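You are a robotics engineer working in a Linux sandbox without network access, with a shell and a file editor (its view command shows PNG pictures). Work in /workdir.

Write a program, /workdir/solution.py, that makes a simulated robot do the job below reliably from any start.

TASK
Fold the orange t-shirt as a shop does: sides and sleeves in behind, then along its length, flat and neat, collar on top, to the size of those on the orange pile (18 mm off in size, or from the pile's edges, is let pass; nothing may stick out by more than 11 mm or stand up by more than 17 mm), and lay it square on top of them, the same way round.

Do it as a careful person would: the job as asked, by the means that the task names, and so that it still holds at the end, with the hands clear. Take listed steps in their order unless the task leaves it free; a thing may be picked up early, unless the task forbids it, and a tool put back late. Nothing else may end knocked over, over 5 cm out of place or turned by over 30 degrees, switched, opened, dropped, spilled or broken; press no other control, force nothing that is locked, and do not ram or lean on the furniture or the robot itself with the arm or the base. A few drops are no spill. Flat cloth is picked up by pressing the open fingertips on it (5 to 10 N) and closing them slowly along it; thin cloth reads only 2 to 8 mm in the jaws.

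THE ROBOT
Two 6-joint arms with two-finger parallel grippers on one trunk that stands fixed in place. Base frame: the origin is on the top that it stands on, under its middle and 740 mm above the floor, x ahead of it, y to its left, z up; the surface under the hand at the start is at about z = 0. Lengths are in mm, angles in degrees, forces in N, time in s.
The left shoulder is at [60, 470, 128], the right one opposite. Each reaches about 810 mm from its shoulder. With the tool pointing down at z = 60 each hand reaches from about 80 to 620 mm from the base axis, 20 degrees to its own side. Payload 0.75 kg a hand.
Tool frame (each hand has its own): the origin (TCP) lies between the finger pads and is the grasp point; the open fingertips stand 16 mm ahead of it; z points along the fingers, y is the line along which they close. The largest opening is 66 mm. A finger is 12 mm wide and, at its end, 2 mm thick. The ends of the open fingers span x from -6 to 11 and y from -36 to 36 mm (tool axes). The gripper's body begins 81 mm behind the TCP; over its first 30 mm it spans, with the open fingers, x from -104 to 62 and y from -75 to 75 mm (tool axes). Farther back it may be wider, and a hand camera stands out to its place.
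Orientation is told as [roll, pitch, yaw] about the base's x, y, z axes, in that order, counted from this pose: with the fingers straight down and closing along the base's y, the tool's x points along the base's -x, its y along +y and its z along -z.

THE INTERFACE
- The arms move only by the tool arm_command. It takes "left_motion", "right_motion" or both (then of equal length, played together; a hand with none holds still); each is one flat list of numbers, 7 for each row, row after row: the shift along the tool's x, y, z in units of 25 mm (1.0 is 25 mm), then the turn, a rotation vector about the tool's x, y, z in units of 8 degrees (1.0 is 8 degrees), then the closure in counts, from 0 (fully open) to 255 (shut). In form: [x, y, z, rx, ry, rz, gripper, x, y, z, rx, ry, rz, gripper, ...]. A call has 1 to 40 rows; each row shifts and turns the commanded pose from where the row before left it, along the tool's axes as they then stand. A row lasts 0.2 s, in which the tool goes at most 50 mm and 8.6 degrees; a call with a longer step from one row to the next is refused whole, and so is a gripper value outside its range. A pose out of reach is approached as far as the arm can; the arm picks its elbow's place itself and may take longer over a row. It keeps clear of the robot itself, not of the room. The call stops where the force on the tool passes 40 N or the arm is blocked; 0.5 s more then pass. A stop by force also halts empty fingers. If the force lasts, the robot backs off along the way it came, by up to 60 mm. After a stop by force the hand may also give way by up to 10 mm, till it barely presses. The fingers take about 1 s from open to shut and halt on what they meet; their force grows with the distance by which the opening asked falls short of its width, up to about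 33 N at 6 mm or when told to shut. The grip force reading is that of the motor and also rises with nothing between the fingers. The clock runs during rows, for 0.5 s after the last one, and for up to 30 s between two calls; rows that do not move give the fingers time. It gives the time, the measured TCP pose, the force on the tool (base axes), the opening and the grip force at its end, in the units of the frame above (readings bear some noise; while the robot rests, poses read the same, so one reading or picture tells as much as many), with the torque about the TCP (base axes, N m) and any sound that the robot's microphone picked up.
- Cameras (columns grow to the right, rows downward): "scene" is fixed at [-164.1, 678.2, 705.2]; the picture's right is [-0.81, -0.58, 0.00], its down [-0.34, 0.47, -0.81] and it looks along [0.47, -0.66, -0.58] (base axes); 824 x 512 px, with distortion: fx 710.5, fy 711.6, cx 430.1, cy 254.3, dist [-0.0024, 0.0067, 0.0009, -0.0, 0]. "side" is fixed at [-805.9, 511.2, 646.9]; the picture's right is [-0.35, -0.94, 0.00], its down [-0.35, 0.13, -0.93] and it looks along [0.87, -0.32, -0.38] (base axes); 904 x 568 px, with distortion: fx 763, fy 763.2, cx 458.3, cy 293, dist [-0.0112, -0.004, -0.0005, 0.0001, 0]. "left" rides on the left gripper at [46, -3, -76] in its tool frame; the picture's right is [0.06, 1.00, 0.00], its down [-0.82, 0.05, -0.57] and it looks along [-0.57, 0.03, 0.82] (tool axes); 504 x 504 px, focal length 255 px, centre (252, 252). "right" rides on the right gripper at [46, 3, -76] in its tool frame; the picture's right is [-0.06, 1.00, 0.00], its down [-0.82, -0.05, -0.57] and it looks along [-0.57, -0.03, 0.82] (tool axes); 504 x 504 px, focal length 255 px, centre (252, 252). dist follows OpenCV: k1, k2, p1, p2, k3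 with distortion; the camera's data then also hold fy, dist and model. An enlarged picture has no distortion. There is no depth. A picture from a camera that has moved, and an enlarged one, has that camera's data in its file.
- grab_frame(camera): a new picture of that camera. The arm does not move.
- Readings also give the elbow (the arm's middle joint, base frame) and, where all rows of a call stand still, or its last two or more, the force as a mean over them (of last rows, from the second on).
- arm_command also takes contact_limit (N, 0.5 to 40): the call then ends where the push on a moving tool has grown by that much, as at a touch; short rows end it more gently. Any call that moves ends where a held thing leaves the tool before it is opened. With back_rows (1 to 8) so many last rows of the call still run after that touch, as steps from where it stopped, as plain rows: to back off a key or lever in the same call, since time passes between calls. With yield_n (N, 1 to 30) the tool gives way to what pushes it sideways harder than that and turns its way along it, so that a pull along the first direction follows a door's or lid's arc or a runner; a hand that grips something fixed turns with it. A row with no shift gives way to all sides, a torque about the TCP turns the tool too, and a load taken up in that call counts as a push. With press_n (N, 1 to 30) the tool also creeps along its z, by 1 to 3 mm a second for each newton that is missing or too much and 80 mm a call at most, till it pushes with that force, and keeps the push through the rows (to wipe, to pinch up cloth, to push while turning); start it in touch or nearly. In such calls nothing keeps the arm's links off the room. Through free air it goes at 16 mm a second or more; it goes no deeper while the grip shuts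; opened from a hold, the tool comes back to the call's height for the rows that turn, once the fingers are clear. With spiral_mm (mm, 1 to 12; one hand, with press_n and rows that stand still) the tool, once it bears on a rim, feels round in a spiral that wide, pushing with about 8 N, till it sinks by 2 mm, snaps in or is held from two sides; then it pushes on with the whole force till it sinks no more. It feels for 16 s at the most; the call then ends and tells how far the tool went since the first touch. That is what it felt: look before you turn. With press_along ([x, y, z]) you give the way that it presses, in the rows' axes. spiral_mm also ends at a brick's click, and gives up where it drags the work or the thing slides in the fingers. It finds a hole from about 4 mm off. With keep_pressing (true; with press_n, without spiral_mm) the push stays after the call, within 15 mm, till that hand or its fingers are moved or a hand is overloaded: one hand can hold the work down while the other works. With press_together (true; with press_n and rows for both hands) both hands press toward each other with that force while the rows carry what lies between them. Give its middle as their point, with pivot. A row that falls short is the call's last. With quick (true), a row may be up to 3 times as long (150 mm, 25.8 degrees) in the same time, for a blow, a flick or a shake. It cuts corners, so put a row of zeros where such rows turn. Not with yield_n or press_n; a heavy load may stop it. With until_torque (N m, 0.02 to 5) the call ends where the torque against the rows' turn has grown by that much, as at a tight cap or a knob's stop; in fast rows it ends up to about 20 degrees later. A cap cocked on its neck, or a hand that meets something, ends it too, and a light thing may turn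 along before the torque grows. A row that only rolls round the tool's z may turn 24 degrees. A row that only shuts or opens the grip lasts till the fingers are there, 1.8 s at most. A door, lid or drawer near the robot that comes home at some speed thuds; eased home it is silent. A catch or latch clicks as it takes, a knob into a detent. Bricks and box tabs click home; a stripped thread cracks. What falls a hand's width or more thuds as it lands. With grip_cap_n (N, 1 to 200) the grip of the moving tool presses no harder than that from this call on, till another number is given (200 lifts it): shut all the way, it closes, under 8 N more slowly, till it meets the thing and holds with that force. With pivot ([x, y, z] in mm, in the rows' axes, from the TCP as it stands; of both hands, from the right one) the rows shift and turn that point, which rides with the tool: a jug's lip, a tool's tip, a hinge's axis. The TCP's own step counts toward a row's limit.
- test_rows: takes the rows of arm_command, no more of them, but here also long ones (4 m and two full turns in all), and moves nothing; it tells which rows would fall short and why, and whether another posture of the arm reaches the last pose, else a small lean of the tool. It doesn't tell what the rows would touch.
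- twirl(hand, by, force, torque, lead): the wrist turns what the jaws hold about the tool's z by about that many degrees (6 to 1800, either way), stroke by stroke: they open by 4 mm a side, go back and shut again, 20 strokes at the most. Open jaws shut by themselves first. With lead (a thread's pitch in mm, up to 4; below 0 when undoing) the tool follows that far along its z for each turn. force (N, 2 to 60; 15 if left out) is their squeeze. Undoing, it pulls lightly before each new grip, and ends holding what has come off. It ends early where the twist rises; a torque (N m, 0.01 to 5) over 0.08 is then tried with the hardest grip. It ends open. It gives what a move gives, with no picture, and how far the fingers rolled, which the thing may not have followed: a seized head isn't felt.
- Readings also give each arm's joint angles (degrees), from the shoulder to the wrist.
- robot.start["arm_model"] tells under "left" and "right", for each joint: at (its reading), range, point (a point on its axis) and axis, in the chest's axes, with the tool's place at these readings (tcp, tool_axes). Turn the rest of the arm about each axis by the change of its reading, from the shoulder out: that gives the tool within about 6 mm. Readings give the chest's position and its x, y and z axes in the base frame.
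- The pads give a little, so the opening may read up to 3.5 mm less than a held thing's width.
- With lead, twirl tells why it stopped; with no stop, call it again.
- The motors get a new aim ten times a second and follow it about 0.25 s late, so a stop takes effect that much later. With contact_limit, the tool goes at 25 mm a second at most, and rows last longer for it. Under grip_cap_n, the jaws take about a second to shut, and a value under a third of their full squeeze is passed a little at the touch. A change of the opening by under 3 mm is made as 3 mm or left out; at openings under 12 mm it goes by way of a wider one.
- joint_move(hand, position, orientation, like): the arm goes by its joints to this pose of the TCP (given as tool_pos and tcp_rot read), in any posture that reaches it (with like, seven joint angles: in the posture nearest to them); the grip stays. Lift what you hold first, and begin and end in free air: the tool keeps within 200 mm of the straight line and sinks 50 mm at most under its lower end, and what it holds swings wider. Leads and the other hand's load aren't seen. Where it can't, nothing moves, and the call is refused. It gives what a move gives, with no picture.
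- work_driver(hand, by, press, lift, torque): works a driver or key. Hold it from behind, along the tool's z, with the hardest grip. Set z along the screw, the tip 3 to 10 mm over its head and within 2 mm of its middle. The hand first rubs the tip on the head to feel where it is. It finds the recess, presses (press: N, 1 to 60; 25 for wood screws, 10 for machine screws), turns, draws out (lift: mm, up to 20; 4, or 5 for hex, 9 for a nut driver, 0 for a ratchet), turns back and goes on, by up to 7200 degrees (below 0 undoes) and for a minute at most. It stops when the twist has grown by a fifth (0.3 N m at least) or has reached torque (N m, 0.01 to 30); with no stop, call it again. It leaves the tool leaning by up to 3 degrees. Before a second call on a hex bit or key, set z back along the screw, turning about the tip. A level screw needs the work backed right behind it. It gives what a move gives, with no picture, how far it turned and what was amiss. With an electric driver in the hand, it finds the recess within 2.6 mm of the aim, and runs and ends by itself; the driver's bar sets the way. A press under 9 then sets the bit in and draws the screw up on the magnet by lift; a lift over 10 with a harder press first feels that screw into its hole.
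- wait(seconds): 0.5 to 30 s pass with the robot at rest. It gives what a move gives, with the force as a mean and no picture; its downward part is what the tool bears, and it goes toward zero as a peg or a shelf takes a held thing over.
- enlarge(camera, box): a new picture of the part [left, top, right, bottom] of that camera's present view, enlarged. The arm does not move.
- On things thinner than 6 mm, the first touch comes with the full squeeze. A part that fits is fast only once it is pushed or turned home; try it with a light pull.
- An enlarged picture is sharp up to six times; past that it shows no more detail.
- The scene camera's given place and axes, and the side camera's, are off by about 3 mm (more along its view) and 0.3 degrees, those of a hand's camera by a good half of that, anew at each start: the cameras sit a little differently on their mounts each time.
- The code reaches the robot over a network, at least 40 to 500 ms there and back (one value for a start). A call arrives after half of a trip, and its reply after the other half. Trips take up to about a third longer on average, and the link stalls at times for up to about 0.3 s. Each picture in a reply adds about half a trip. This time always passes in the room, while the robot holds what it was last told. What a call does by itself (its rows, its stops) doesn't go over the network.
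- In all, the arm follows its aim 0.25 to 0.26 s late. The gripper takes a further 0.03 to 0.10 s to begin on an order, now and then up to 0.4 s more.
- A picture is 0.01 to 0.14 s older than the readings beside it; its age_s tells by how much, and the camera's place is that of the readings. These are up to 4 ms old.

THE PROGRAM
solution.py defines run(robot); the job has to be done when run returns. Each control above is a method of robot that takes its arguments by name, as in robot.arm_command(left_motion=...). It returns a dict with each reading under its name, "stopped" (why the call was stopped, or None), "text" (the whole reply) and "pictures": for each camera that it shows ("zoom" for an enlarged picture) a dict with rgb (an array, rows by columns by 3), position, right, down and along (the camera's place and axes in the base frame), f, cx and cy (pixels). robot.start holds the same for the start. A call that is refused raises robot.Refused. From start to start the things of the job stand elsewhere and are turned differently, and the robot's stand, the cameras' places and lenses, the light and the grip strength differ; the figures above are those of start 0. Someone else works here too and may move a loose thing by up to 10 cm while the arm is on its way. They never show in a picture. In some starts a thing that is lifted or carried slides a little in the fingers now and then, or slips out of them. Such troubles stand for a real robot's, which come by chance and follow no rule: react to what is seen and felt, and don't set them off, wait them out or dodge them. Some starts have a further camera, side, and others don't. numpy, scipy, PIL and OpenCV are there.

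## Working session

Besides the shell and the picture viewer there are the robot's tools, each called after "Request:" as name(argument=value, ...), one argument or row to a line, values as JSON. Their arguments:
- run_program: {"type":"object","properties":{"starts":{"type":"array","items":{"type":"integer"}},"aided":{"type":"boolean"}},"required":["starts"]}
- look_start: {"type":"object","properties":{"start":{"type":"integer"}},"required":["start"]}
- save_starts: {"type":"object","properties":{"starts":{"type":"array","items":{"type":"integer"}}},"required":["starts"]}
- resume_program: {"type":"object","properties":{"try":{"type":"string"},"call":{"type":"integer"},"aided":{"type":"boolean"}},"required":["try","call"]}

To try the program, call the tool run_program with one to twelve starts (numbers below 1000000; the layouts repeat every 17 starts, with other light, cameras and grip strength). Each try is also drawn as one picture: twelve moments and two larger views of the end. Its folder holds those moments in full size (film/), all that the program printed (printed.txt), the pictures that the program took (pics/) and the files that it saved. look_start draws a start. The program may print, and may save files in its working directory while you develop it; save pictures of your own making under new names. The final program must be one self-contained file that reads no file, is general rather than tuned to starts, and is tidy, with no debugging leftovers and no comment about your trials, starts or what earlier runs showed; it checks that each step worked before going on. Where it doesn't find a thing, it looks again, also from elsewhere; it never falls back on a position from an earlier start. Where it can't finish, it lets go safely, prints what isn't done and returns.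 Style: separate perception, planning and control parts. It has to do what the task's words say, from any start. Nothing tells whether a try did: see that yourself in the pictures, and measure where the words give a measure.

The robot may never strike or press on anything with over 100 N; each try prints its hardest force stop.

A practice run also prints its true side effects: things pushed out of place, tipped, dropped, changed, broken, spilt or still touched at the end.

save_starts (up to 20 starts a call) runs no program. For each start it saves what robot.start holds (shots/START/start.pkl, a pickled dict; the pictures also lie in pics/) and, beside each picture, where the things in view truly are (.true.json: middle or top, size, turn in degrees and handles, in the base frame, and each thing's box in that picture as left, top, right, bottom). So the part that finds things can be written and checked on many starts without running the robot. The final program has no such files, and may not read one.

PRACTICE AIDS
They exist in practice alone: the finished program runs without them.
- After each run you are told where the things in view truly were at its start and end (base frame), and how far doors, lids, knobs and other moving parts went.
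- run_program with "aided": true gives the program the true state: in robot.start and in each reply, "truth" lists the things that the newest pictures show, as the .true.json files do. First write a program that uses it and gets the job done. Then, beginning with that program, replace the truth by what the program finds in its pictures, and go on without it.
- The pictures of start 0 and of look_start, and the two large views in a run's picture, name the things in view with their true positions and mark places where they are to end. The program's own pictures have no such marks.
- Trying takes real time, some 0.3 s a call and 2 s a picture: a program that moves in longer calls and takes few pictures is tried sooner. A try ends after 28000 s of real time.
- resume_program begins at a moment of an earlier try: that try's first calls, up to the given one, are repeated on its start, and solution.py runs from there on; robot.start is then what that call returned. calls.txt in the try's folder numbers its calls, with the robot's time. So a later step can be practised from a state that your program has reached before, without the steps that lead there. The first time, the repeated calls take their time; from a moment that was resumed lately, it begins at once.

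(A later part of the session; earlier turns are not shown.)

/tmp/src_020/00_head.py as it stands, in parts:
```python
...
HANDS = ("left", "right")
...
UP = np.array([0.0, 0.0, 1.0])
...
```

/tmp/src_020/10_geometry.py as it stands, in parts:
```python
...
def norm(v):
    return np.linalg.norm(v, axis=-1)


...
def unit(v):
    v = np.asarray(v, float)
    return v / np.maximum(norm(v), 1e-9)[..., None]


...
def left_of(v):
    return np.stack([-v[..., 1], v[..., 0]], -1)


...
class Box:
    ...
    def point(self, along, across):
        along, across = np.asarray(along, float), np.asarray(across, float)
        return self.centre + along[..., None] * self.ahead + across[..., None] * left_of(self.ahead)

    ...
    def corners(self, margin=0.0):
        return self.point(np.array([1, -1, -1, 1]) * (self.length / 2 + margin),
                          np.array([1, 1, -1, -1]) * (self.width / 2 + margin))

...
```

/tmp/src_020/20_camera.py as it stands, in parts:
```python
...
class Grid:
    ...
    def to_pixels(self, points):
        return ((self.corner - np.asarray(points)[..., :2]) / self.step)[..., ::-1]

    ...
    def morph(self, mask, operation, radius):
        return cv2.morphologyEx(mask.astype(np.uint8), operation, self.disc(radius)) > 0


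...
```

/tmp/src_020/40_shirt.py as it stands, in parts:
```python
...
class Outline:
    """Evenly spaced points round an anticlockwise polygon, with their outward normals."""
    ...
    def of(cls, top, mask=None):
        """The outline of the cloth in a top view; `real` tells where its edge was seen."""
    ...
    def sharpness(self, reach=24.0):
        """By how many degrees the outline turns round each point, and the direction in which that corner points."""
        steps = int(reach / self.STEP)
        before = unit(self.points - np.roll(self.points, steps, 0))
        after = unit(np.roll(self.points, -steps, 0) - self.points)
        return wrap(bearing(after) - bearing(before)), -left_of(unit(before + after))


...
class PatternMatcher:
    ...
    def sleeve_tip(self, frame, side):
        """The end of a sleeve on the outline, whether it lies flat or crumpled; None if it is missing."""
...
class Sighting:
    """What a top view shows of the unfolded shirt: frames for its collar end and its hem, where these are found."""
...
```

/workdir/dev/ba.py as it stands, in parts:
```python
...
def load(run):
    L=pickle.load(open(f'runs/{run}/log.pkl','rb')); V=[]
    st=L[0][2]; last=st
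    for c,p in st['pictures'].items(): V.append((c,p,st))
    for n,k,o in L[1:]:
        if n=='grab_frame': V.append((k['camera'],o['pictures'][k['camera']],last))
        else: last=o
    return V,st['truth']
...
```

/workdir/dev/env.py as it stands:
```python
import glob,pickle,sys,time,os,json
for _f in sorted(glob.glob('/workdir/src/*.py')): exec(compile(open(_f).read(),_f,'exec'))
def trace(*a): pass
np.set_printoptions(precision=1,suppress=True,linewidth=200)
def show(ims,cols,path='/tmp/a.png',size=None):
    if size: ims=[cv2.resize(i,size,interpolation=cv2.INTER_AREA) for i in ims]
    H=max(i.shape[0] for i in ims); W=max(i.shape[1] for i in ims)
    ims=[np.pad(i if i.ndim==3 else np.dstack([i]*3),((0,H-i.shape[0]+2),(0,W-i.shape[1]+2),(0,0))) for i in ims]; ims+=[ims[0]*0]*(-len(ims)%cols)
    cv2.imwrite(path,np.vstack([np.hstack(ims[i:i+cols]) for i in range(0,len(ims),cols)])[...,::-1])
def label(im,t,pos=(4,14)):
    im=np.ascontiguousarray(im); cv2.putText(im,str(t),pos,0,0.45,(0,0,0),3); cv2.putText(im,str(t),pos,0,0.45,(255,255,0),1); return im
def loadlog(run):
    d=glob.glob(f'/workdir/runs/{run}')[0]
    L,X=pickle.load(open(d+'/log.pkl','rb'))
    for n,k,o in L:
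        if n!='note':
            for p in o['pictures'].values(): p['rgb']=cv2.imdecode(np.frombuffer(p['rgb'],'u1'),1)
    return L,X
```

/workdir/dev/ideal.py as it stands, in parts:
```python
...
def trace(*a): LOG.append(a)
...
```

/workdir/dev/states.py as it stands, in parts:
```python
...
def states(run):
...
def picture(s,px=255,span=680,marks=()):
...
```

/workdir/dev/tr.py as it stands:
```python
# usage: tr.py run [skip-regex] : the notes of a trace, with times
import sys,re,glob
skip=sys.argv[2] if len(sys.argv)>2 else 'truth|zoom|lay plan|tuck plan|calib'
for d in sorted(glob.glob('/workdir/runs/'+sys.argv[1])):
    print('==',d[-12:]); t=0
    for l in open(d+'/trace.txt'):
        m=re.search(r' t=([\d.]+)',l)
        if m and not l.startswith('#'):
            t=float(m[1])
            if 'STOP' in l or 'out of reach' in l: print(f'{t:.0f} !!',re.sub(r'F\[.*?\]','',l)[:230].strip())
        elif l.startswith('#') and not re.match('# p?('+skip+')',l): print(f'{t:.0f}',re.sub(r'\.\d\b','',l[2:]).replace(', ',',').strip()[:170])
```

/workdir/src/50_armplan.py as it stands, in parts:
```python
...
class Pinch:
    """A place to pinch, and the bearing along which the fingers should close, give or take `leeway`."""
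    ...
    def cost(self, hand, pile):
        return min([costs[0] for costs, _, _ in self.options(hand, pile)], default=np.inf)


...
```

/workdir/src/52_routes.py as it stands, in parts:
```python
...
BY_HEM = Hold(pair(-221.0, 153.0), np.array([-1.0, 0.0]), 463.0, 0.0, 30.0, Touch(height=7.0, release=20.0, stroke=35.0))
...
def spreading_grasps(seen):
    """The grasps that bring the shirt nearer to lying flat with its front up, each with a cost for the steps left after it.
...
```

```bash
cd /workdir; for f in dev/states.py dev/recog.py dev/deep.py dev/ideal.py; do echo "## $f"; cat $f | cut -c1-330; done; ls /tmp/*.pkl | head -30
```

```text
## dev/states.py
# cache of all real inspections: top views with truth
exec(open('/workdir/dev/tops.py').read().split("if __name__")[0])
def states(run):
    f=f'/tmp/states_{run}.pkl'
    if not os.path.exists(f):
        out=[]
        for i in inspections(run):
            t=[t for t in i['truth'] or [] if t['name']=='orange t-shirt']; top=TopView(i['views'],pile=i['pile']); top.detail=None
            out.append(dict(run=run,call=i['call'],tag=i['tag'],top=top,pile=i['pile'],truth=t[0] if t else None))
        pickle.dump(out,open(f,'wb'))
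    return pickle.load(open(f,'rb'))
def allstates(pat): return [s for r in sorted(glob.glob('/workdir/runs/'+pat)) for s in states(r.split('/')[-1])]
def picture(s,px=255,span=680,marks=()):
    top=s['top']; P=top.grid.points()[top.mask]; c=(P.min(0)+P.max(0))/2; g=Grid(c-span/2,c+span/2,span/(px-1))
    im=cv2.remap(cv2.GaussianBlur(top.rgb,(0,0),0.5),top.grid.to_pixels(g.points()).astype('f4'),None,1)[:px,:px]; im=np.clip(im*(215/np.percentile(top.rgb[top.mask][:,0],70)),0,255).astype('u1')
    pt=lambda p:tuple(g.to_pixels(np.array(p,float)).round().astype(int).tolist())
    if s.get('truth'):
        for p,col in zip(s['truth']['own_corners']+[s['truth']['neck']],[(0,0,255)]*2+[(0,200,0)]*2+[(255,0,255)]): cv2.circle(im,pt(p),3,col,-1)
    for m,col in marks:
        if np.ndim(m)==1: cv2.circle(im,pt(m),6,col,1)
        else: cv2.polylines(im,[np.array([pt(p) for p in m],np.int32)],True,col,1)
    return label(im,f"{s['run'].replace('_start',':')} {s['call']} {s['tag']}")
## dev/recog.py
exec(open('/workdir/dev/states.py').read()); exec(open('/workdir/dev/e6.py').read()); V=BASE
import multiprocessing as mp
tags=sys.argv[1].split(',')
S=[s for p in sys.argv[2:] for r in sorted(glob.glob('/workdir/runs/'+p)) if os.path.exists(r+'/log.pkl') for s in states(r.split('/')[-1]) if s['tag'] in tags]
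px=150 if len(S)>48 else 192
def go(k):
    s=S[k]; n=Sighting(s['top']); marks=[]
    for c,g in spreading_grasps(n):
        for p in g.points: marks.append((p[:2],(0,255,255) if g.hold is BY_HEM else (255,255,255)))
    return label(picture(s,px,720,marks),'c '*bool(n.collar)+(f'h{n.hem.width:.0f} ' if n.hem else '')+'UP '*n.face_up+'FLAT'*bool(n.flat),(4,px-5))
with mp.get_context('fork').Pool(2) as p: show(p.map(go,range(len(S))),1560//(px+2))
## dev/deep.py
exec(open('/workdir/dev/states.py').read())
import multiprocessing as mp
S=[s for p in sys.argv[1:] for r in sorted(glob.glob('/workdir/runs/'+p)) if os.path.exists(r+'/log.pkl') for s in states(r.split('/')[-1]) if s['tag']=='shake']
def go(k):
    s=S[k]; top=s['top']; o=Outline.of(top); P=o.points; D=norm(P[:,None]-P); i,j=np.unravel_index(D.argmax(),D.shape)
    t=np.array(s['truth']['own_corners']+[s['truth']['neck']])[:,:2]
    if norm(t[:2]-P[i]).min()>norm(t[:2]-P[j]).min(): i,j=j,i
    ah=unit(P[j]-P[i]); dn=left_of(ah); dn=dn*np.sign(((P-P[i])@dn).mean()); px=218
    u,v=np.meshgrid(np.linspace(-60,620,px),np.linspace(-70,400,150)); Q=P[i]+u[...,None]*ah+v[...,None]*dn
    im=cv2.remap(cv2.GaussianBlur(top.rgb,(0,0),0.6),top.grid.to_pixels(Q).astype('f4'),None,1); im=np.clip(im*(215/np.percentile(top.rgb[top.mask][:,0],70)),0,255).astype('u1')
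    pt=lambda p:(int(((p-P[i])@ah+60)*px/680),int(((p-P[i])@dn+70)*px/680))
    for p,col in zip(t,[(0,0,255)]*2+[(0,200,0)]*2+[(255,0,255)]): cv2.circle(im,pt(p),3,col,-1)
    n=Sighting(top)
    for c,g in spreading_grasps(n):
        for p in g.points: cv2.circle(im,pt(p[:2]),6,(0,255,255) if g.hold is BY_HEM else (255,255,255),1)
    return label(im,f"{s['run'][1:].replace('_start',':')} {s['call']} {D.max():.0f} "+'c '*bool(n.collar)+(f'h{n.hem.width:.0f} ' if n.hem else '')+'UP'*n.face_up,(2,145))
with mp.get_context('fork').Pool(2) as p: show(p.map(go,range(len(S))),7)
print(len(S))
## dev/ideal.py
exec(open('/workdir/dev/env.py').read()); exec(open('/workdir/dev/e6.py').read()); V=BASE
import multiprocessing as mp
W=pickle.load(open('/workdir/dev/worlds.pkl','rb')); reach=Reach(); LOG=[]
def trace(*a): LOG.append(a)
def back(site,pile,home):
    seq=[]
    for count in range(6):
        if pile.offset_from(home)[0]<min(14+5*count,30): break
        plan=plan_push(site,pile,home)
        if plan is None: break
        seq.append(plan[0][0]); pile=replace(pile,centre=pile.centre+plan[2])
    return f"back {pile.offset_from(home)[0]:.0f} {''.join(seq)}"
G=lambda hold,fr:Grasp(hold,at_height(fr.point(*hold.grips.T),0.),bearing(fr.ahead)+hold.closing,True)
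F=lambda fr:f"({fr.centre[0]:.0f},{fr.centre[1]:.0f},{bearing(fr.ahead):.0f})"
def last(): 
    a=LOG[-1]; return f"{min(a[2] if a[0]=='lay plan' else a[1],999):.0f}"
def go(n):
    table,pc,pa,heap=W[n]; pile=Box(np.array(pc,float),heading(pa) if np.ndim(pa)==0 else np.array(pa),244.,215.); site=Site(table,pile,reach); out=[]; ims=[]
    for h in HANDS:
        flat,c0=site.placements.best(site.laying_cost(BY_HEM,h)); s=f"{n}{h[0]} hem{F(flat)} {c0:.0f}"; O=[]
        for g,hand in itertools.product([G(BY_SIDE[k],flat) for k in(1,-1)],HANDS):
            c=site.grasp_cost(g,hand); goal,l=site.for_first_fold(g.hold,hand) if c<80 else (flat,999)
            O+=[(c+l,g,hand,goal),(c+site.tucking_cost(g.hold,hand)[site.placements.distance(flat).argmin()]+1e4*(not site.suits_waist(flat)),g,hand,flat)]
        strip=None
        for c,g,hand,goal in sorted(O,key=lambda o:o[0])[:3]:
            p=(plan_tuck if goal is flat else plan_lay_in_frame)(g,hand,goal,pile) if c<80 else None
            if p: strip=replace(goal,width=STRIP_WIDTH); s+=f" first{'T' if goal is flat else ''}{F(goal)} {c:.0f}/{last()}"; break
        if strip:
            g=G(BY_SIDE[-int(g.hold.way[1])],strip); hs=sorted(HANDS,key=lambda hand:site.grasp_cost(g,hand)); p=plan_tuck(g,hs[0],strip,pile) or plan_tuck(g,hs[1],strip,pile); s+=f" second {last()}"
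            wide=replace(strip,length=strip.length+20,width=strip.width+30); st=next(site.stagings_beside(wide)); k=site.staging_costs(wide).argmin()
            s+=f" stage{F(st)} {site.staging_costs(wide).min():.0f} gap {strip.gap(st):.0f} room {site.room_for(st.centre):.0f} shift {norm(st.centre-pile.centre):.0f}"
            p=plan_stacking(G(BY_WAIST,strip),site.on_left,strip,st); s+=f" stack {last()} "+back(site,st,pile)
            g=Grid((-200.,-650.),(800.,650.),1300/250); im=np.zeros(g.shape+(3,),'u1'); im[g.fill(table)]=120; im[norm(g.points())<48]=20
            for hh in HANDS: im[norm(g.points()-SHOULDER[hh][:2])<110]=20
            im[g.fill(pile.corners())]=(200,100,40); im[g.fill(st.corners())]=(240,180,120); im[g.fill(strip.corners())]=(60,200,60)
            cv2.polylines(im,[g.to_pixels(flat.point(*PATTERN_POLYGON.T)).astype(np.int32)],True,(0,255,255),1); cv2.circle(im,tuple(g.to_pixels(strip.point(200.,0.)).astype(int).tolist()),4,(255,0,255),-1); cv2.circle(im,tuple(g.to_pixels(st.point(90.,0.)).astype(int).tolist()),4,(255,0,255),-1)
            ims.append(label(im,f'{n}{h[0]}'))
        out.append(s)
    return '\n'.join(out),ims
with mp.get_context('fork').Pool(2) as p: R=p.map(go,[int(a) for a in sys.argv[1:]] or range(17),1)
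print('\n'.join(r[0] for r in R)); show(sum([r[1] for r in R],[]),6)
/tmp/D.pkl
/tmp/ba.pkl
/tmp/job0.pkl
/tmp/job1.pkl
/tmp/job11.pkl
/tmp/job13.pkl
/tmp/job14.pkl
/tmp/job2.pkl
/tmp/job3.pkl
/tmp/job5.pkl
/tmp/job6.pkl
/tmp/job9.pkl
/tmp/lean.pkl
/tmp/lean2.pkl
/tmp/log.pkl
/tmp/pre0.pkl
/tmp/pre1.pkl
/tmp/pre14.pkl
/tmp/pre3.pkl
/tmp/pre6.pkl
/tmp/pre9.pkl
/tmp/prestack0.pkl
/tmp/prestack1.pkl
/tmp/prestack14.pkl
/tmp/prestack6.pkl
/tmp/prestack9.pkl
/tmp/states_012_start0.pkl
/tmp/states_012_start1.pkl
/tmp/states_012_start12.pkl
/tmp/states_012_start13.pkl
```

```bash
cd /workdir; export OMP_NUM_THREADS=1; cat > /tmp/v.py <<'E'
exec(open('/workdir/dev/states.py').read()); V={}
import multiprocessing as mp
W=pickle.load(open('/workdir/dev/worlds.pkl','rb'))
S=[s for r in (50,24,37,47,39,35) for s in states(f'021_start{r}') if s['tag'] in('hem','sleeve','first','strip','trouble')]
def go(k):
    s=S[k]; n=Sighting(s['top']); marks=[(s['pile'].corners(),(255,255,0))]; txt=''
    for c,g in spreading_grasps(n):
        for p in g.points: marks.append((p[:2],(0,255,255) if g.hold is BY_HEM else (255,255,255)))
        if g.hold is BY_HEM and c!=85: txt=' '.join(f"{min(Pinch(p,g.closing,lw).cost(h,s['pile']),99):.0f}" for lw in(30.,90.) for p in g.points for h in HANDS)
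    im=label(picture(s,218,800,marks),'c '*bool(n.collar)+(f'h{n.hem.width:.0f} ' if n.hem else '')+'UP '*n.face_up+'FLAT'*bool(n.flat),(4,213))
    return label(im,txt,(2,198))
with mp.get_context('fork').Pool(2) as p: show(p.map(go,range(len(S))),7)
E
python3 /tmp/v.py
```

```text
(no output)
```

View /tmp/a.png

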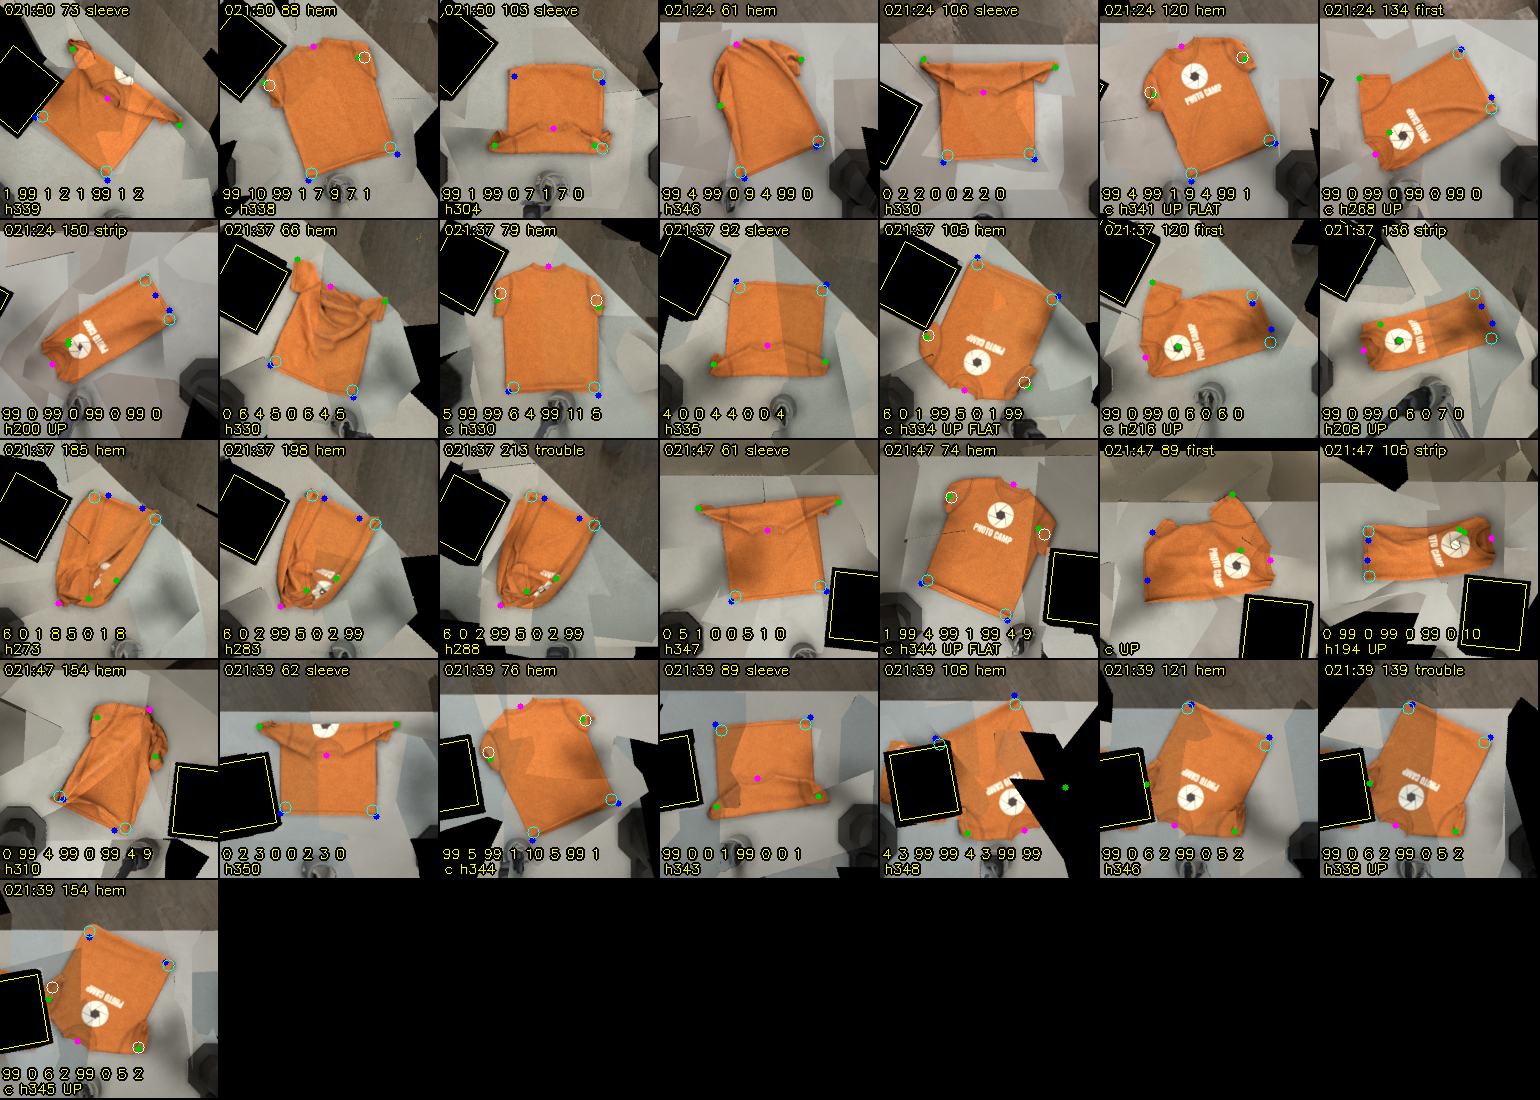

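```bash
cd /workdir; export OMP_NUM_THREADS=1; for s in 34 40 46 48 24 37 47 50; do echo "== $s"; python3 dev/tr.py 021_start$s 'zoomed|truth' | grep -E -B1 '^[0-9]+ (first (T|F)|lay sleeve)' | grep -v '^--' | cut -c1-120 | paste - - | sed 's/\t/ || /'; done; python3 dev/tr.py 021_start47 'zoomed' | awk '$1>=186 && $1<=266' | cut -c1-170;  python3 dev/tr.py 021_start37 'zoomed' | awk '$1>=255 && $1<=316' | cut -c1-170
```

```text
== 34
106 lay plan 60 6 44 || 106 lay sleeve left [[483,363,0],[218,10,0]] [450,80] 7
175 lay plan 45 60 -52 || 175 first False right -1 [[485,-48,0],[90,114,0]] [370,16] -75
== 40
247 lay plan 60 11 -36 || 247 lay sleeve right [[413,-87,0],[145,271,0]] [226,0] 180
332 lay plan 45 31 -39 || 332 first False left 1 [[161,37,0],[540,-108,0]] [242,-32] 120
== 46
118 lay plan 60 5 -37 || 118 lay sleeve left [[196,220,0],[478,-149,0]] [402,96] 0
192 lay plan 45 153 116 || 192 first False left 1 [[483,85,0],[52,60,0]] [226,-48] 120
318 lay plan 60 11 46 || 318 lay sleeve right [[188,1,0],[537,329,0]] [226,0] 180
392 lay plan 45 29 -40 || 392 first False left 1 [[127,43,0],[522,-101,0]] [226,-48] 120
== 48
153 lay plan 60 12 -50 || 153 lay sleeve right [[429,-39,0],[132,284,0]] [226,64] 172
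236 lay plan 45 29 -54 || 236 first False left 1 [[88,69,0],[494,-28,0]] [210,16] 112
== 24
218 lay plan 60 4 49 || 218 lay sleeve left [[489,127,0],[159,-158,0]] [450,0] 0
280 lay plan 45 28 96 || 280 first False left 1 [[483,51,0],[94,-114,0]] [258,-96] 120
== 37
192 lay plan 60 14 4 || 192 lay sleeve right [[380,-129,0],[406,222,0]] [226,48] 180
257 lay plan 45 20 -49 || 257 first False left 1 [[93,88,0],[482,-99,0]] [210,16] 105
== 47
113 lay plan 60 6 47 || 113 lay sleeve left [[518,368,0],[221,19,0]] [450,112] 7
190 lay plan 15 51 -59 || 190 first False right -1 [[495,-43,0],[96,119,0]] [418,32] -82
== 50
136 lay plan 60 20 24 || 136 lay sleeve left [[578,190,0],[196,-14,0]] [450,16] -37
220 lay plan 60 14 -16 || 220 lay sleeve right [[482,-97,0],[380,251,0]] [226,0] 180
190 inspect hem 4
190 truth [[192,371,2],[57,51,2],[395,-62,1],[514,267,1],[558,31,2]] 94 38
190 flat [-8,5] 0 0
190 seen collar hem 343 up flat
190 first options [(31,-1,'l',False),(151,-1,'l',True),(23,-1,'r',False),(121,-1,'r',True)]
190 lay plan 45 10072 -59
190 lay plan 15 51 -59
190 first False right -1 [[495,-43,0],[96,119,0]] [418,32] -82
211 pinched right [-3,-0,-5] 3 [18,-5] 10 left [0,0,-3] 2 [-28,7] 9
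220 placed right [358,-185,11] [1,2,3] [7,7] -8 left [297,252,10] [0,-0,3] [7,0] -5
232 inspect first 4
232 truth [[551,236,2],[374,254,2],[483,-89,2],[692,-58,-9],[446,-197,2]] 75 37
232 truth [[551,236,2],[374,254,2],[483,-89,2],[692,-58,-9],[446,-197,2]] 75 37
232 half 108 1 -220 223
232 regular 473 201 10 [1,7]
232 tuck plan 0
232 second right [[519,-164,0],[486,251,0]] [410,37] -84
244 pinched right [-2,-2,-2] 3 [0,0] 12 left [-0,0,1] 2 [0,0] 9
248 placed right [521,-168,14] [-1,0,-0] [0,0] -3 left [487,254,13] [-1,0,0] [0,0] -2
264 inspect strip 4
264 truth [[447,249,7],[375,253,2],[488,-89,1],[479,-107,1],[454,-205,2]] 50 39
264 ptruth [179,-212,31] -4
264 ptruth [188,-224,10] -7
264 truth [[447,249,7],[375,253,2],[488,-89,1],[479,-107,1],[454,-205,2]] 50 39
264 ptruth [179,-212,31] -4
264 ptruth [188,-224,10] -7
264 strip [209,180] [3,-17]
264 regular 471 193 18 None
264 seen
257 inspect hem 4
257 truth [[454,-168,-1],[598,130,2],[303,320,1],[122,-55,7],[109,181,2]] 95 34
257 ptruth [499,359,31] 153
257 ptruth [488,367,10] 151
257 flat [-8,-1] 0 0
257 seen collar hem 334 up flat
257 first options [(15,1,'l',False),(200,1,'l',True),(36,1,'r',False),(222,1,'r',True)]
257 lay plan 45 20 -49
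257 first False left 1 [[93,88,0],[482,-99,0]] [210,16] 105
271 pinched left [1,0,-2] 3 [-28,9] 11 right [-1,0,-0] 2 [0,0] 11
278 placed left [74,192,12] [-0,0,1] [-27,0] 0 right [183,-233,12] [-0,0,1] [0,7] -7
289 inspect first 4
289 truth [[244,-223,2],[338,-153,2],[417,216,9],[179,122,1],[139,242,2]] 71 29
289 truth [[244,-223,2],[338,-153,2],[417,216,9],[179,122,1],[139,242,2]] 71 29
289 half 99 1 -226 221
289 regular 475 201 5 [2,2]
289 tuck plan 2
289 second left [[239,238,0],[364,-163,0]] [211,13] 106
300 pinched left [0,2,-1] 2 [0,0] 15 right [-2,0,-0] 2 [1,-3] 8
304 placed left [240,241,12] [-1,0,1] [-7,0] -1 right [368,-167,14] [-2,-0,-0] [0,0] -2
314 inspect strip 4
314 truth [[244,-221,2],[308,-182,5],[239,189,1],[182,121,1],[145,252,2]] 52 39
314 truth [[244,-221,2],[308,-182,5],[239,189,1],[182,121,1],[145,252,2]] 52 39
314 strip [190,185] [-15,-11]
314 regular 478 187 14 [-1,-8]
314 seen
```

```bash
cd /workdir; export OMP_NUM_THREADS=1; cat > /tmp/v.py <<'E'
exec(open('/workdir/dev/states.py').read()); V={}
import multiprocessing as mp
S=[s for p in ('021*','019*') for r in sorted(glob.glob('/workdir/runs/'+p)) if os.path.exists(r+'/log.pkl') for s in states(r.split('/')[-1]) if s['tag']=='shake']
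def go(k):
    s=S[k]; top=s['top']; n=Sighting(top); o=n.matcher.outline; P=o.points; D=norm(P[:,None]-P); i,j=np.unravel_index(D.argmax(),D.shape); sharp,pt=o.sharpness()
    t=np.array(s['truth']['own_corners']+[s['truth']['neck']])[:,:2]; nm=lambda p:(lambda d:'HHSSN'[d.argmin()]+f'{d.min():.0f}')(norm(t-p))
    dep=np.abs((P-P[i])@left_of(unit(P[j]-P[i]))); c=(dep+0.3*sharp).argmax()
    if D[c,i]<D[c,j]: i,j=j,i
    pr=(~top.orange&top.grid.morph(top.mask,cv2.MORPH_ERODE,5)).sum()*4
    tips=[n.matcher.sleeve_tip(n.collar,sd) for sd in(1,-1)] if n.collar else []
    a=(t[4]-t[:2].mean(0)); up=np.sign(left_of(a)@(t[2]-t[3])); up2=np.sign(left_of(t[4]-t[2:4].mean(0))@(t[2]-t[3]))
    return f"{s['run'][1:].replace('_start',':'):7}{s['call']:4} AB{D[i,j]:4.0f} dep{dep[c]:4.0f} sh{sharp[c]:4.0f} far{D[c,i]:4.0f} near{D[c,j]:4.0f} C={nm(P[c]):5} E={nm(P[i]):5} A={nm(P[j]):5} area{top.mask.sum()*4/1e3:4.0f} print{pr:5} side{up:+.0f}{up2:+.0f} "+'c '*bool(n.collar)+','.join(nm(x) if x is not None else '-' for x in tips)+(f' h{n.hem.width:.0f}:'+','.join(nm(n.hem.point(-242.,sd*n.hem.width/2)) for sd in(1,-1)) if n.hem else '')+' UP'*n.face_up
with mp.get_context('fork').Pool(2) as p: R=p.map(go,range(len(S)))
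print('\n'.join(sorted(R,key=lambda r:(' c ' in r,r.split('dep')[1]))))
E
python3 /tmp/v.py
```

```text
21:35   149 AB 545 dep 131 sh  67 far 511 near 141 C=N56   E=H20   A=S5    area  56 print    0 side+1+1 
21:27    58 AB 489 dep 151 sh  68 far 435 near 172 C=H116  E=S114  A=H13   area  60 print    0 side-1-1 
21:40    49 AB 516 dep 177 sh  64 far 352 near 276 C=S32   E=H50   A=N85   area  62 print    4 side+1-1 
19:1    143 AB 544 dep 188 sh  71 far 361 near 301 C=H25   E=N88   A=H21   area  66 print 1984 side+1+1  h297:H21,H24
21:37   170 AB 510 dep 197 sh  61 far 419 near 242 C=S16   E=H52   A=N5    area  84 print 1364 side-1-1  h233:H58,H44
21:35   119 AB 519 dep 199 sh  79 far 398 near 264 C=H40   E=S32   A=H19   area  95 print    0 side+1-1  h264:H19,H40
19:6    104 AB 533 dep 215 sh  59 far 376 near 311 C=H18   E=S3    A=H2    area  64 print  352 side+1+1  h311:H2,H18
19:7    205 AB 443 dep 217 sh 100 far 408 near 238 C=H7    E=N3    A=H69   area  70 print    0 side-1-1  h241:H7,H71
19:1     93 AB 560 dep 219 sh  72 far 372 near 339 C=H13   E=S2    A=H18   area  95 print    0 side+1-1  h335:H18,H9
19:14    75 AB 525 dep 222 sh  66 far 349 near 340 C=S31   E=N118  A=H47   area  83 print    0 side+1-1  h336:H47,S32
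19:6     73 AB 520 dep 223 sh  76 far 406 near 287 C=H61   E=S67   A=H22   area  83 print 2108 side+1-1 
19:10    48 AB 528 dep 230 sh  73 far 367 near 334 C=H27   E=S2    A=H33   area  93 print    0 side-1+1  h337:H37,H27
21:40    80 AB 522 dep 241 sh  63 far 375 near 337 C=S15   E=N101  A=H19   area  84 print    0 side+1+1 
21:47   138 AB 520 dep 243 sh  88 far 460 near 276 C=H56   E=N34   A=H33   area  90 print    0 side-1+1  h276:H33,H56
19:7     48 AB 518 dep 244 sh  76 far 407 near 310 C=H47   E=N70   A=H19   area  98 print 9444 side-1+1  h340:H47,S12
19:7    103 AB 448 dep 250 sh 106 far 375 near 301 C=H26   E=N29   A=H57   area  73 print 1368 side-1-1  h304:H26,H61
21:35   182 AB 521 dep 252 sh  70 far 370 near 355 C=S12   E=H45   A=N81   area  89 print    4 side+1-1  h234:H56,H33
21:39   201 AB 518 dep 255 sh  83 far 388 near 340 C=H29   E=S12   A=H27   area  82 print    0 side+1+1  h342:H29,H30
21:37    51 AB 508 dep 256 sh  72 far 372 near 350 C=S9    E=H74   A=S19   area  92 print    0 side+1+1  h302:S13,S44
21:35    49 AB 523 dep 257 sh  77 far 453 near 297 C=H57   E=N7    A=H36   area  99 print 8032 side-1-1 
21:35    89 AB 537 dep 260 sh  62 far 378 near 370 C=S9    E=S2    A=H34   area 101 print    0 side+1+1  h295:H37,H61
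19:10   101 AB 529 dep 274 sh  45 far 453 near 322 C=S50   E=S44   A=H6    area 115 print    4 side+1-1  h340:H4,H6
19:7    154 AB 477 dep 283 sh  62 far 376 near 364 C=S9    E=H9    A=S25   area  86 print    0 side+1+1 
21:24    48 AB 523 dep 298 sh  77 far 483 near 331 C=H25   E=N48   A=H10   area 101 print    0 side+1+1  h343:H30,H25
21:47   189 AB 553 dep 317 sh  84 far 512 near 351 C=S29   E=S7    A=H5    area 124 print    0 side+1-1  h330:H4,H5
19:1     52 AB 533 dep 241 sh  73 far 371 near 348 C=S14   E=H20   A=S5    area  88 print    4 side+1-1 c -,S14
21:50   216 AB 527 dep 257 sh  72 far 396 near 342 C=S6    E=S66   A=H8    area  90 print 8264 side-1-1 c S9,-
21:50   135 AB 552 dep 259 sh  74 far 421 near 339 C=S7    E=S35   A=H11   area  83 print    0 side-1-1 c S7,-
21:50   175 AB 527 dep 260 sh  79 far 406 near 338 C=S7    E=S36   A=H9    area  83 print 7328 side-1-1 c S7,-
19:3     95 AB 571 dep 309 sh  72 far 507 near 352 C=S8    E=S6    A=H8    area 117 print 6008 side-1-1 c S12,S14
21:50    60 AB 553 dep 313 sh  68 far 488 near 361 C=S5    E=S25   A=H15   area 109 print 5004 side-1-1 c S13,S33
21:24    93 AB 530 dep 317 sh  74 far 489 near 353 C=S9    E=S31   A=H18   area 121 print    0 side+1+1 c S9,S32
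19:0    132 AB 505 dep 317 sh  88 far 494 near 342 C=S4    E=S7    A=H28   area 102 print    0 side+1+1 c S16,S1
21:39    49 AB 564 dep 319 sh  69 far 505 near 363 C=S12   E=S9    A=H2    area 116 print 5740 side-1-1 c S12,S7
19:4     50 AB 533 dep 319 sh  73 far 519 near 342 C=S8    E=S4    A=H12   area 109 print11840 side-1-1 c S4,S13 UP
21:35   212 AB 550 dep 320 sh  71 far 520 near 349 C=S8    E=S9    A=H5    area 108 print    0 side+1+1 c S17,S12
21:48    61 AB 548 dep 320 sh  73 far 489 near 366 C=S12   E=S5    A=H2    area 110 print    0 side+1+1 c S26,S16
21:34    49 AB 529 dep 321 sh  76 far 492 near 356 C=S12   E=S11   A=H22   area 107 print    0 side+1+1 c S16,S17
19:2     49 AB 524 dep 321 sh  76 far 516 near 342 C=S10   E=S6    A=H21   area 109 print    0 side+1+1 c S10,S6
19:15    68 AB 518 dep 323 sh  73 far 493 near 354 C=S9    E=S13   A=H16   area 103 print    0 side+1+1 c S15,S9
21:47    48 AB 559 dep 325 sh  76 far 515 near 361 C=S8    E=S10   A=H2    area 116 print    0 side+1+1 c S11,S12
21:40   110 AB 518 dep 326 sh  75 far 515 near 347 C=S7    E=S4    A=H9    area 104 print    0 side+1+1 c S4,S10
19:14   126 AB 537 dep 329 sh  66 far 513 near 358 C=S8    E=S15   A=H30   area 117 print    0 side+1+1 c S11,S17
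19:6    134 AB 545 dep 332 sh  71 far 507 near 370 C=S5    E=S24   A=H4    area 112 print    0 side+1+1 c S2,S13
21:27    89 AB 526 dep 333 sh  64 far 471 near 385 C=S6    E=S52   A=H23   area 134 print10112 side-1-1 c S40,S10 UP
19:11    48 AB 535 dep 339 sh  68 far 530 near 363 C=S6    E=S6    A=H21   area 117 print11248 side-1-1 c S6,S6 UP
21:46   123 AB 554 dep 348 sh  74 far 537 near 377 C=S8    E=S9    A=H6    area 118 print11328 side-1-1 c S8,S14 UP
19:9     68 AB 503 dep 349 sh 105 far 484 near 387 C=H17   E=S11   A=S9    area 104 print    8 side+1+1 c S5,S11
19:11    92 AB 549 dep 352 sh  69 far 529 near 384 C=S8    E=S6    A=H9    area 111 print 9516 side-1-1 c S8,S7
21:46    50 AB 528 dep 354 sh 107 far 512 near 388 C=H15   E=S7    A=S12   area 118 print    4 side+1+1 c S7,S8
```

```bash
cd /workdir; export OMP_NUM_THREADS=1; cat > /tmp/v.py <<'E'
exec(open('/workdir/dev/states.py').read()); V={}
S=[s for p in ('021*','019*') for r in sorted(glob.glob('/workdir/runs/'+p)) if os.path.exists(r+'/log.pkl') for s in states(r.split('/')[-1]) if s['tag']=='shake']
R=[]; ims=[]
for s in S:
    top=s['top']; o=Outline.of(top); P=o.points; D=norm(P[:,None]-P); i,j=np.unravel_index(D.argmax(),D.shape)
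    T=np.array(s['truth']['own_corners']+[s['truth']['neck']]); t=T[:,:2]
    if norm(t[:2]-P[i]).min()>norm(t[:2]-P[j]).min(): i,j=j,i
    ah=unit(P[j]-P[i]); dn=left_of(ah); dn=dn*np.sign(((P-P[i])@dn).mean()); dep=((P-P[i])@dn).max()
    h=norm(t[:2]-P[i]).argmin(); order=[h,1-h,2+(1-h),2+h,4]
    lines=open(f"/workdir/runs/{s['run']}/trace.txt").read().split('\n'); k=[n for n,l in enumerate(lines) if l.startswith(f"{s['call']} ")][0]
    sh=[l for l in lines[:k] if l.startswith('# shake')][-1]; sp=[l[7:10] for l in lines[:k] if l.startswith('# span')][-2:]
    if dep<300:
        R.append(f"{s['run'][1:].replace('_start',':'):7}{s['call']:4} dep{dep:4.0f} "+' '.join(f"{n}({(t[q]-P[i])@ah:4.0f},{(t[q]-P[i])@dn:4.0f},{T[q,2]:2.0f})" for n,q in zip(['A','D','E','C','N'],order))+sh[7:])
        px=300; u,v=np.meshgrid(np.linspace(-40,580,px),np.linspace(-70,320,189)); Q=P[i]+u[...,None]*ah+v[...,None]*dn
        im=cv2.remap(cv2.GaussianBlur(top.rgb,(0,0),0.4),top.grid.to_pixels(Q).astype('f4'),None,1); im=np.clip(im*(215/np.percentile(top.rgb[top.mask][:,0],70)),0,255).astype('u1')
        pt=lambda p:(int(((p-P[i])@ah+40)*px/620),int(((p-P[i])@dn+70)*px/620))
        for p,col in zip(t,[(0,0,255)]*2+[(0,200,0)]*2+[(255,0,255)]): cv2.circle(im,pt(p),3,col,-1)
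        ims.append(label(im,R[-1][:11]))
print('\n'.join(R)); show(ims,5)
E
python3 /tmp/v.py
```

```text
21:24    48 dep 298 A(  -0,  10, 7) D( 126, 280, 2) E( 316, 184,13) C( 471, 203, 3) N( 497,  40,16) 495.3 [482.0, -112.0] -7.5
21:27    58 dep 152 A(   5,  12, 8) D(  78,  35, 9) E( 101,  36,49) C( 419,  89, 1) N( 370,  82, 9) 461.8 [482.0, -128.0] -7.5
21:35    49 dep 257 A(   9,  35, 2) D( 109, 216, 3) E( 312, 150, 1) C( 422, 159, 1) N( 517,   3,22) 482.3 [130.0, 0.0] 165.0
21:35    89 dep 260 A(  20,  27, 4) D( 174, 157, 4) E( 269, 267, 8) C( 537,  -2, 2) N( 485,  88, 8) 474.2 [130.0, 0.0] 165.0
21:35   119 dep 199 A(   8,  17,14) D( 167, 159, 6) E( 331, 181, 7) C( 516,  32, 5) N( 479, -53,14) 441.2 [130.0, 0.0] 165.0
21:35   149 dep 132 A(   8,  19,12) D( 309,  -5, 4) E( 366,  55,51) C( 548,   5, 8) N( 488,  76, 2) 505.6 [130.0, 0.0] 165.0
21:35   182 dep 253 A(  10,  44, 4) D( 119, 156, 2) E( 281, 259, 7) C( 498, 155, 3) N( 490,  75,13) 474.7 [130.0, 0.0] 165.0
21:37    51 dep 256 A(  33,  66, 2) D( 143, 112, 2) E( 279, 256, 6) C( 504,  18,14) N( 446, 103, 5) 478.2 [130.0, 48.0] 180.0
21:37   170 dep 197 A(  35,  38, 2) D(  97, 154, 6) E( 317,  51, 8) C( 385, 193, 3) N( 514,   2,12) 488.7 [130.0, 48.0] 180.0
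21:39   201 dep 255 A(  14,  23, 7) D( 205, 235, 2) E( 268, 164, 3) C( 507,   6,10) N( 474,  69, 3) 480.1 [482.0, -112.0] -7.5
21:40    49 dep 177 A(  47, -17, 6) D( 151, 101, 2) E( 304, 145, 5) C( 443, 140,12) N( 457,  61, 5) 470.3 [130.0, 48.0] 180.0
21:40    80 dep 241 A(   6,  18, 9) D( 106,  28, 7) E( 243, 230, 5) C( 386,  65,35) N( 464,  82, 2) 493.7 [130.0, 32.0] 180.0
21:47   138 dep 243 A(  30, -12,11) D( 115, 189, 2) E( 314, 213, 2) C( 457, 187, 3) N( 505,  30,18) 476.3 [530.0, 112.0] 0.0
21:50   135 dep 259 A( -10,   4, 4) D( 182, 207, 5) E( 224, 264, 2) C( 544,  34,11) N( 462, 112, 2) 492.6 [498.0, -32.0] -22.5
21:50   175 dep 260 A(  -1,   9,10) D( 240,  80,19) E( 220, 265, 5) C( 492,   9, 1) N( 453, 110, 2) 473.9 [498.0, -32.0] -22.5
21:50   216 dep 257 A(   5,   6,19) D( 285, -33,23) E( 227, 263, 6) C( 495,  58,15) N( 453,  97, 2) 465.8 [498.0, -32.0] -22.5
19:1     52 dep 241 A(  20,  -4, 8) D( 274, -27, 2) E( 296, 242, 2) C( 528,  -2, 1) N( 476,  46, 2) 483.1 [130.0, 0.0] 165.0
19:1     93 dep 219 A(   8,  16,11) D( 250, 211, 2) E( 298, 211, 1) C( 559,   1, 1) N( 498,  17, 2) 502.5 [130.0, 0.0] 165.0
19:1    143 dep 188 A(   6,  21, 8) D( 229, 163, 2) E( 317, 156, 1) C( 502,-109, 9) N( 473, -53, 2) 472.2 [130.0, 0.0] 165.0
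19:10    48 dep 230 A(  12,  30,18) D( 218, 218, 2) E( 336, 150, 1) C( 526,  -1, 7) N( 483, -39,17) 481.6 [482.0, -112.0] -7.5
19:10   101 dep 276 A(   1,  -6, 2) D( 263,-220,12) E( 126, 247,14) C( 506, -38,12) N( 251,  44, 6) 426.4 [482.0, -128.0] -7.5
19:14    75 dep 223 A(  45,  13, 2) D( 157,  98, 2) E( 276, 198, 1) C( 463, 118,24) N( 461,  99, 4) 471.5 [130.0, 48.0] 180.0
19:6     73 dep 223 A(   3,  22,11) D( 175, 163, 3) E( 364, 110,32) C( 509,  66,13) N( 444,  68,19) 477.6 [130.0, 48.0] 180.0
19:6    104 dep 215 A(  -2,   1, 7) D( 211, 203, 2) E( 323, 116,26) C( 535,  -1,12) N( 440, 110,11) 501.8 [130.0, 32.0] 180.0
19:7     48 dep 244 A(   4,  18, 6) D( 168, 204, 2) E( 264, 227, 1) C( 495,  87, 7) N( 489,  64,12) 491.2 [482.0, -112.0] -7.5
19:7    103 dep 250 A(  21,  53, 2) D( 148, 233, 5) E( 214,-107, 1) C( 238,  22, 3) N( 420,   7, 2) 335.4 [498.0, -64.0] -7.5
19:7    154 dep 283 A(   8,   5,20) D( 128, 137,15) E( 251, 275, 7) C( 452,   1,28) N( 442,  97, 2) 402.7 [482.0, -16.0] 0.0
19:7    205 dep 217 A(  35,  59, 5) D(  91, 218,10) E( 301,-136,16) C( 220, -54,30) N( 441,  -3, 2) 364.0 [482.0, 0.0] 0.0
```

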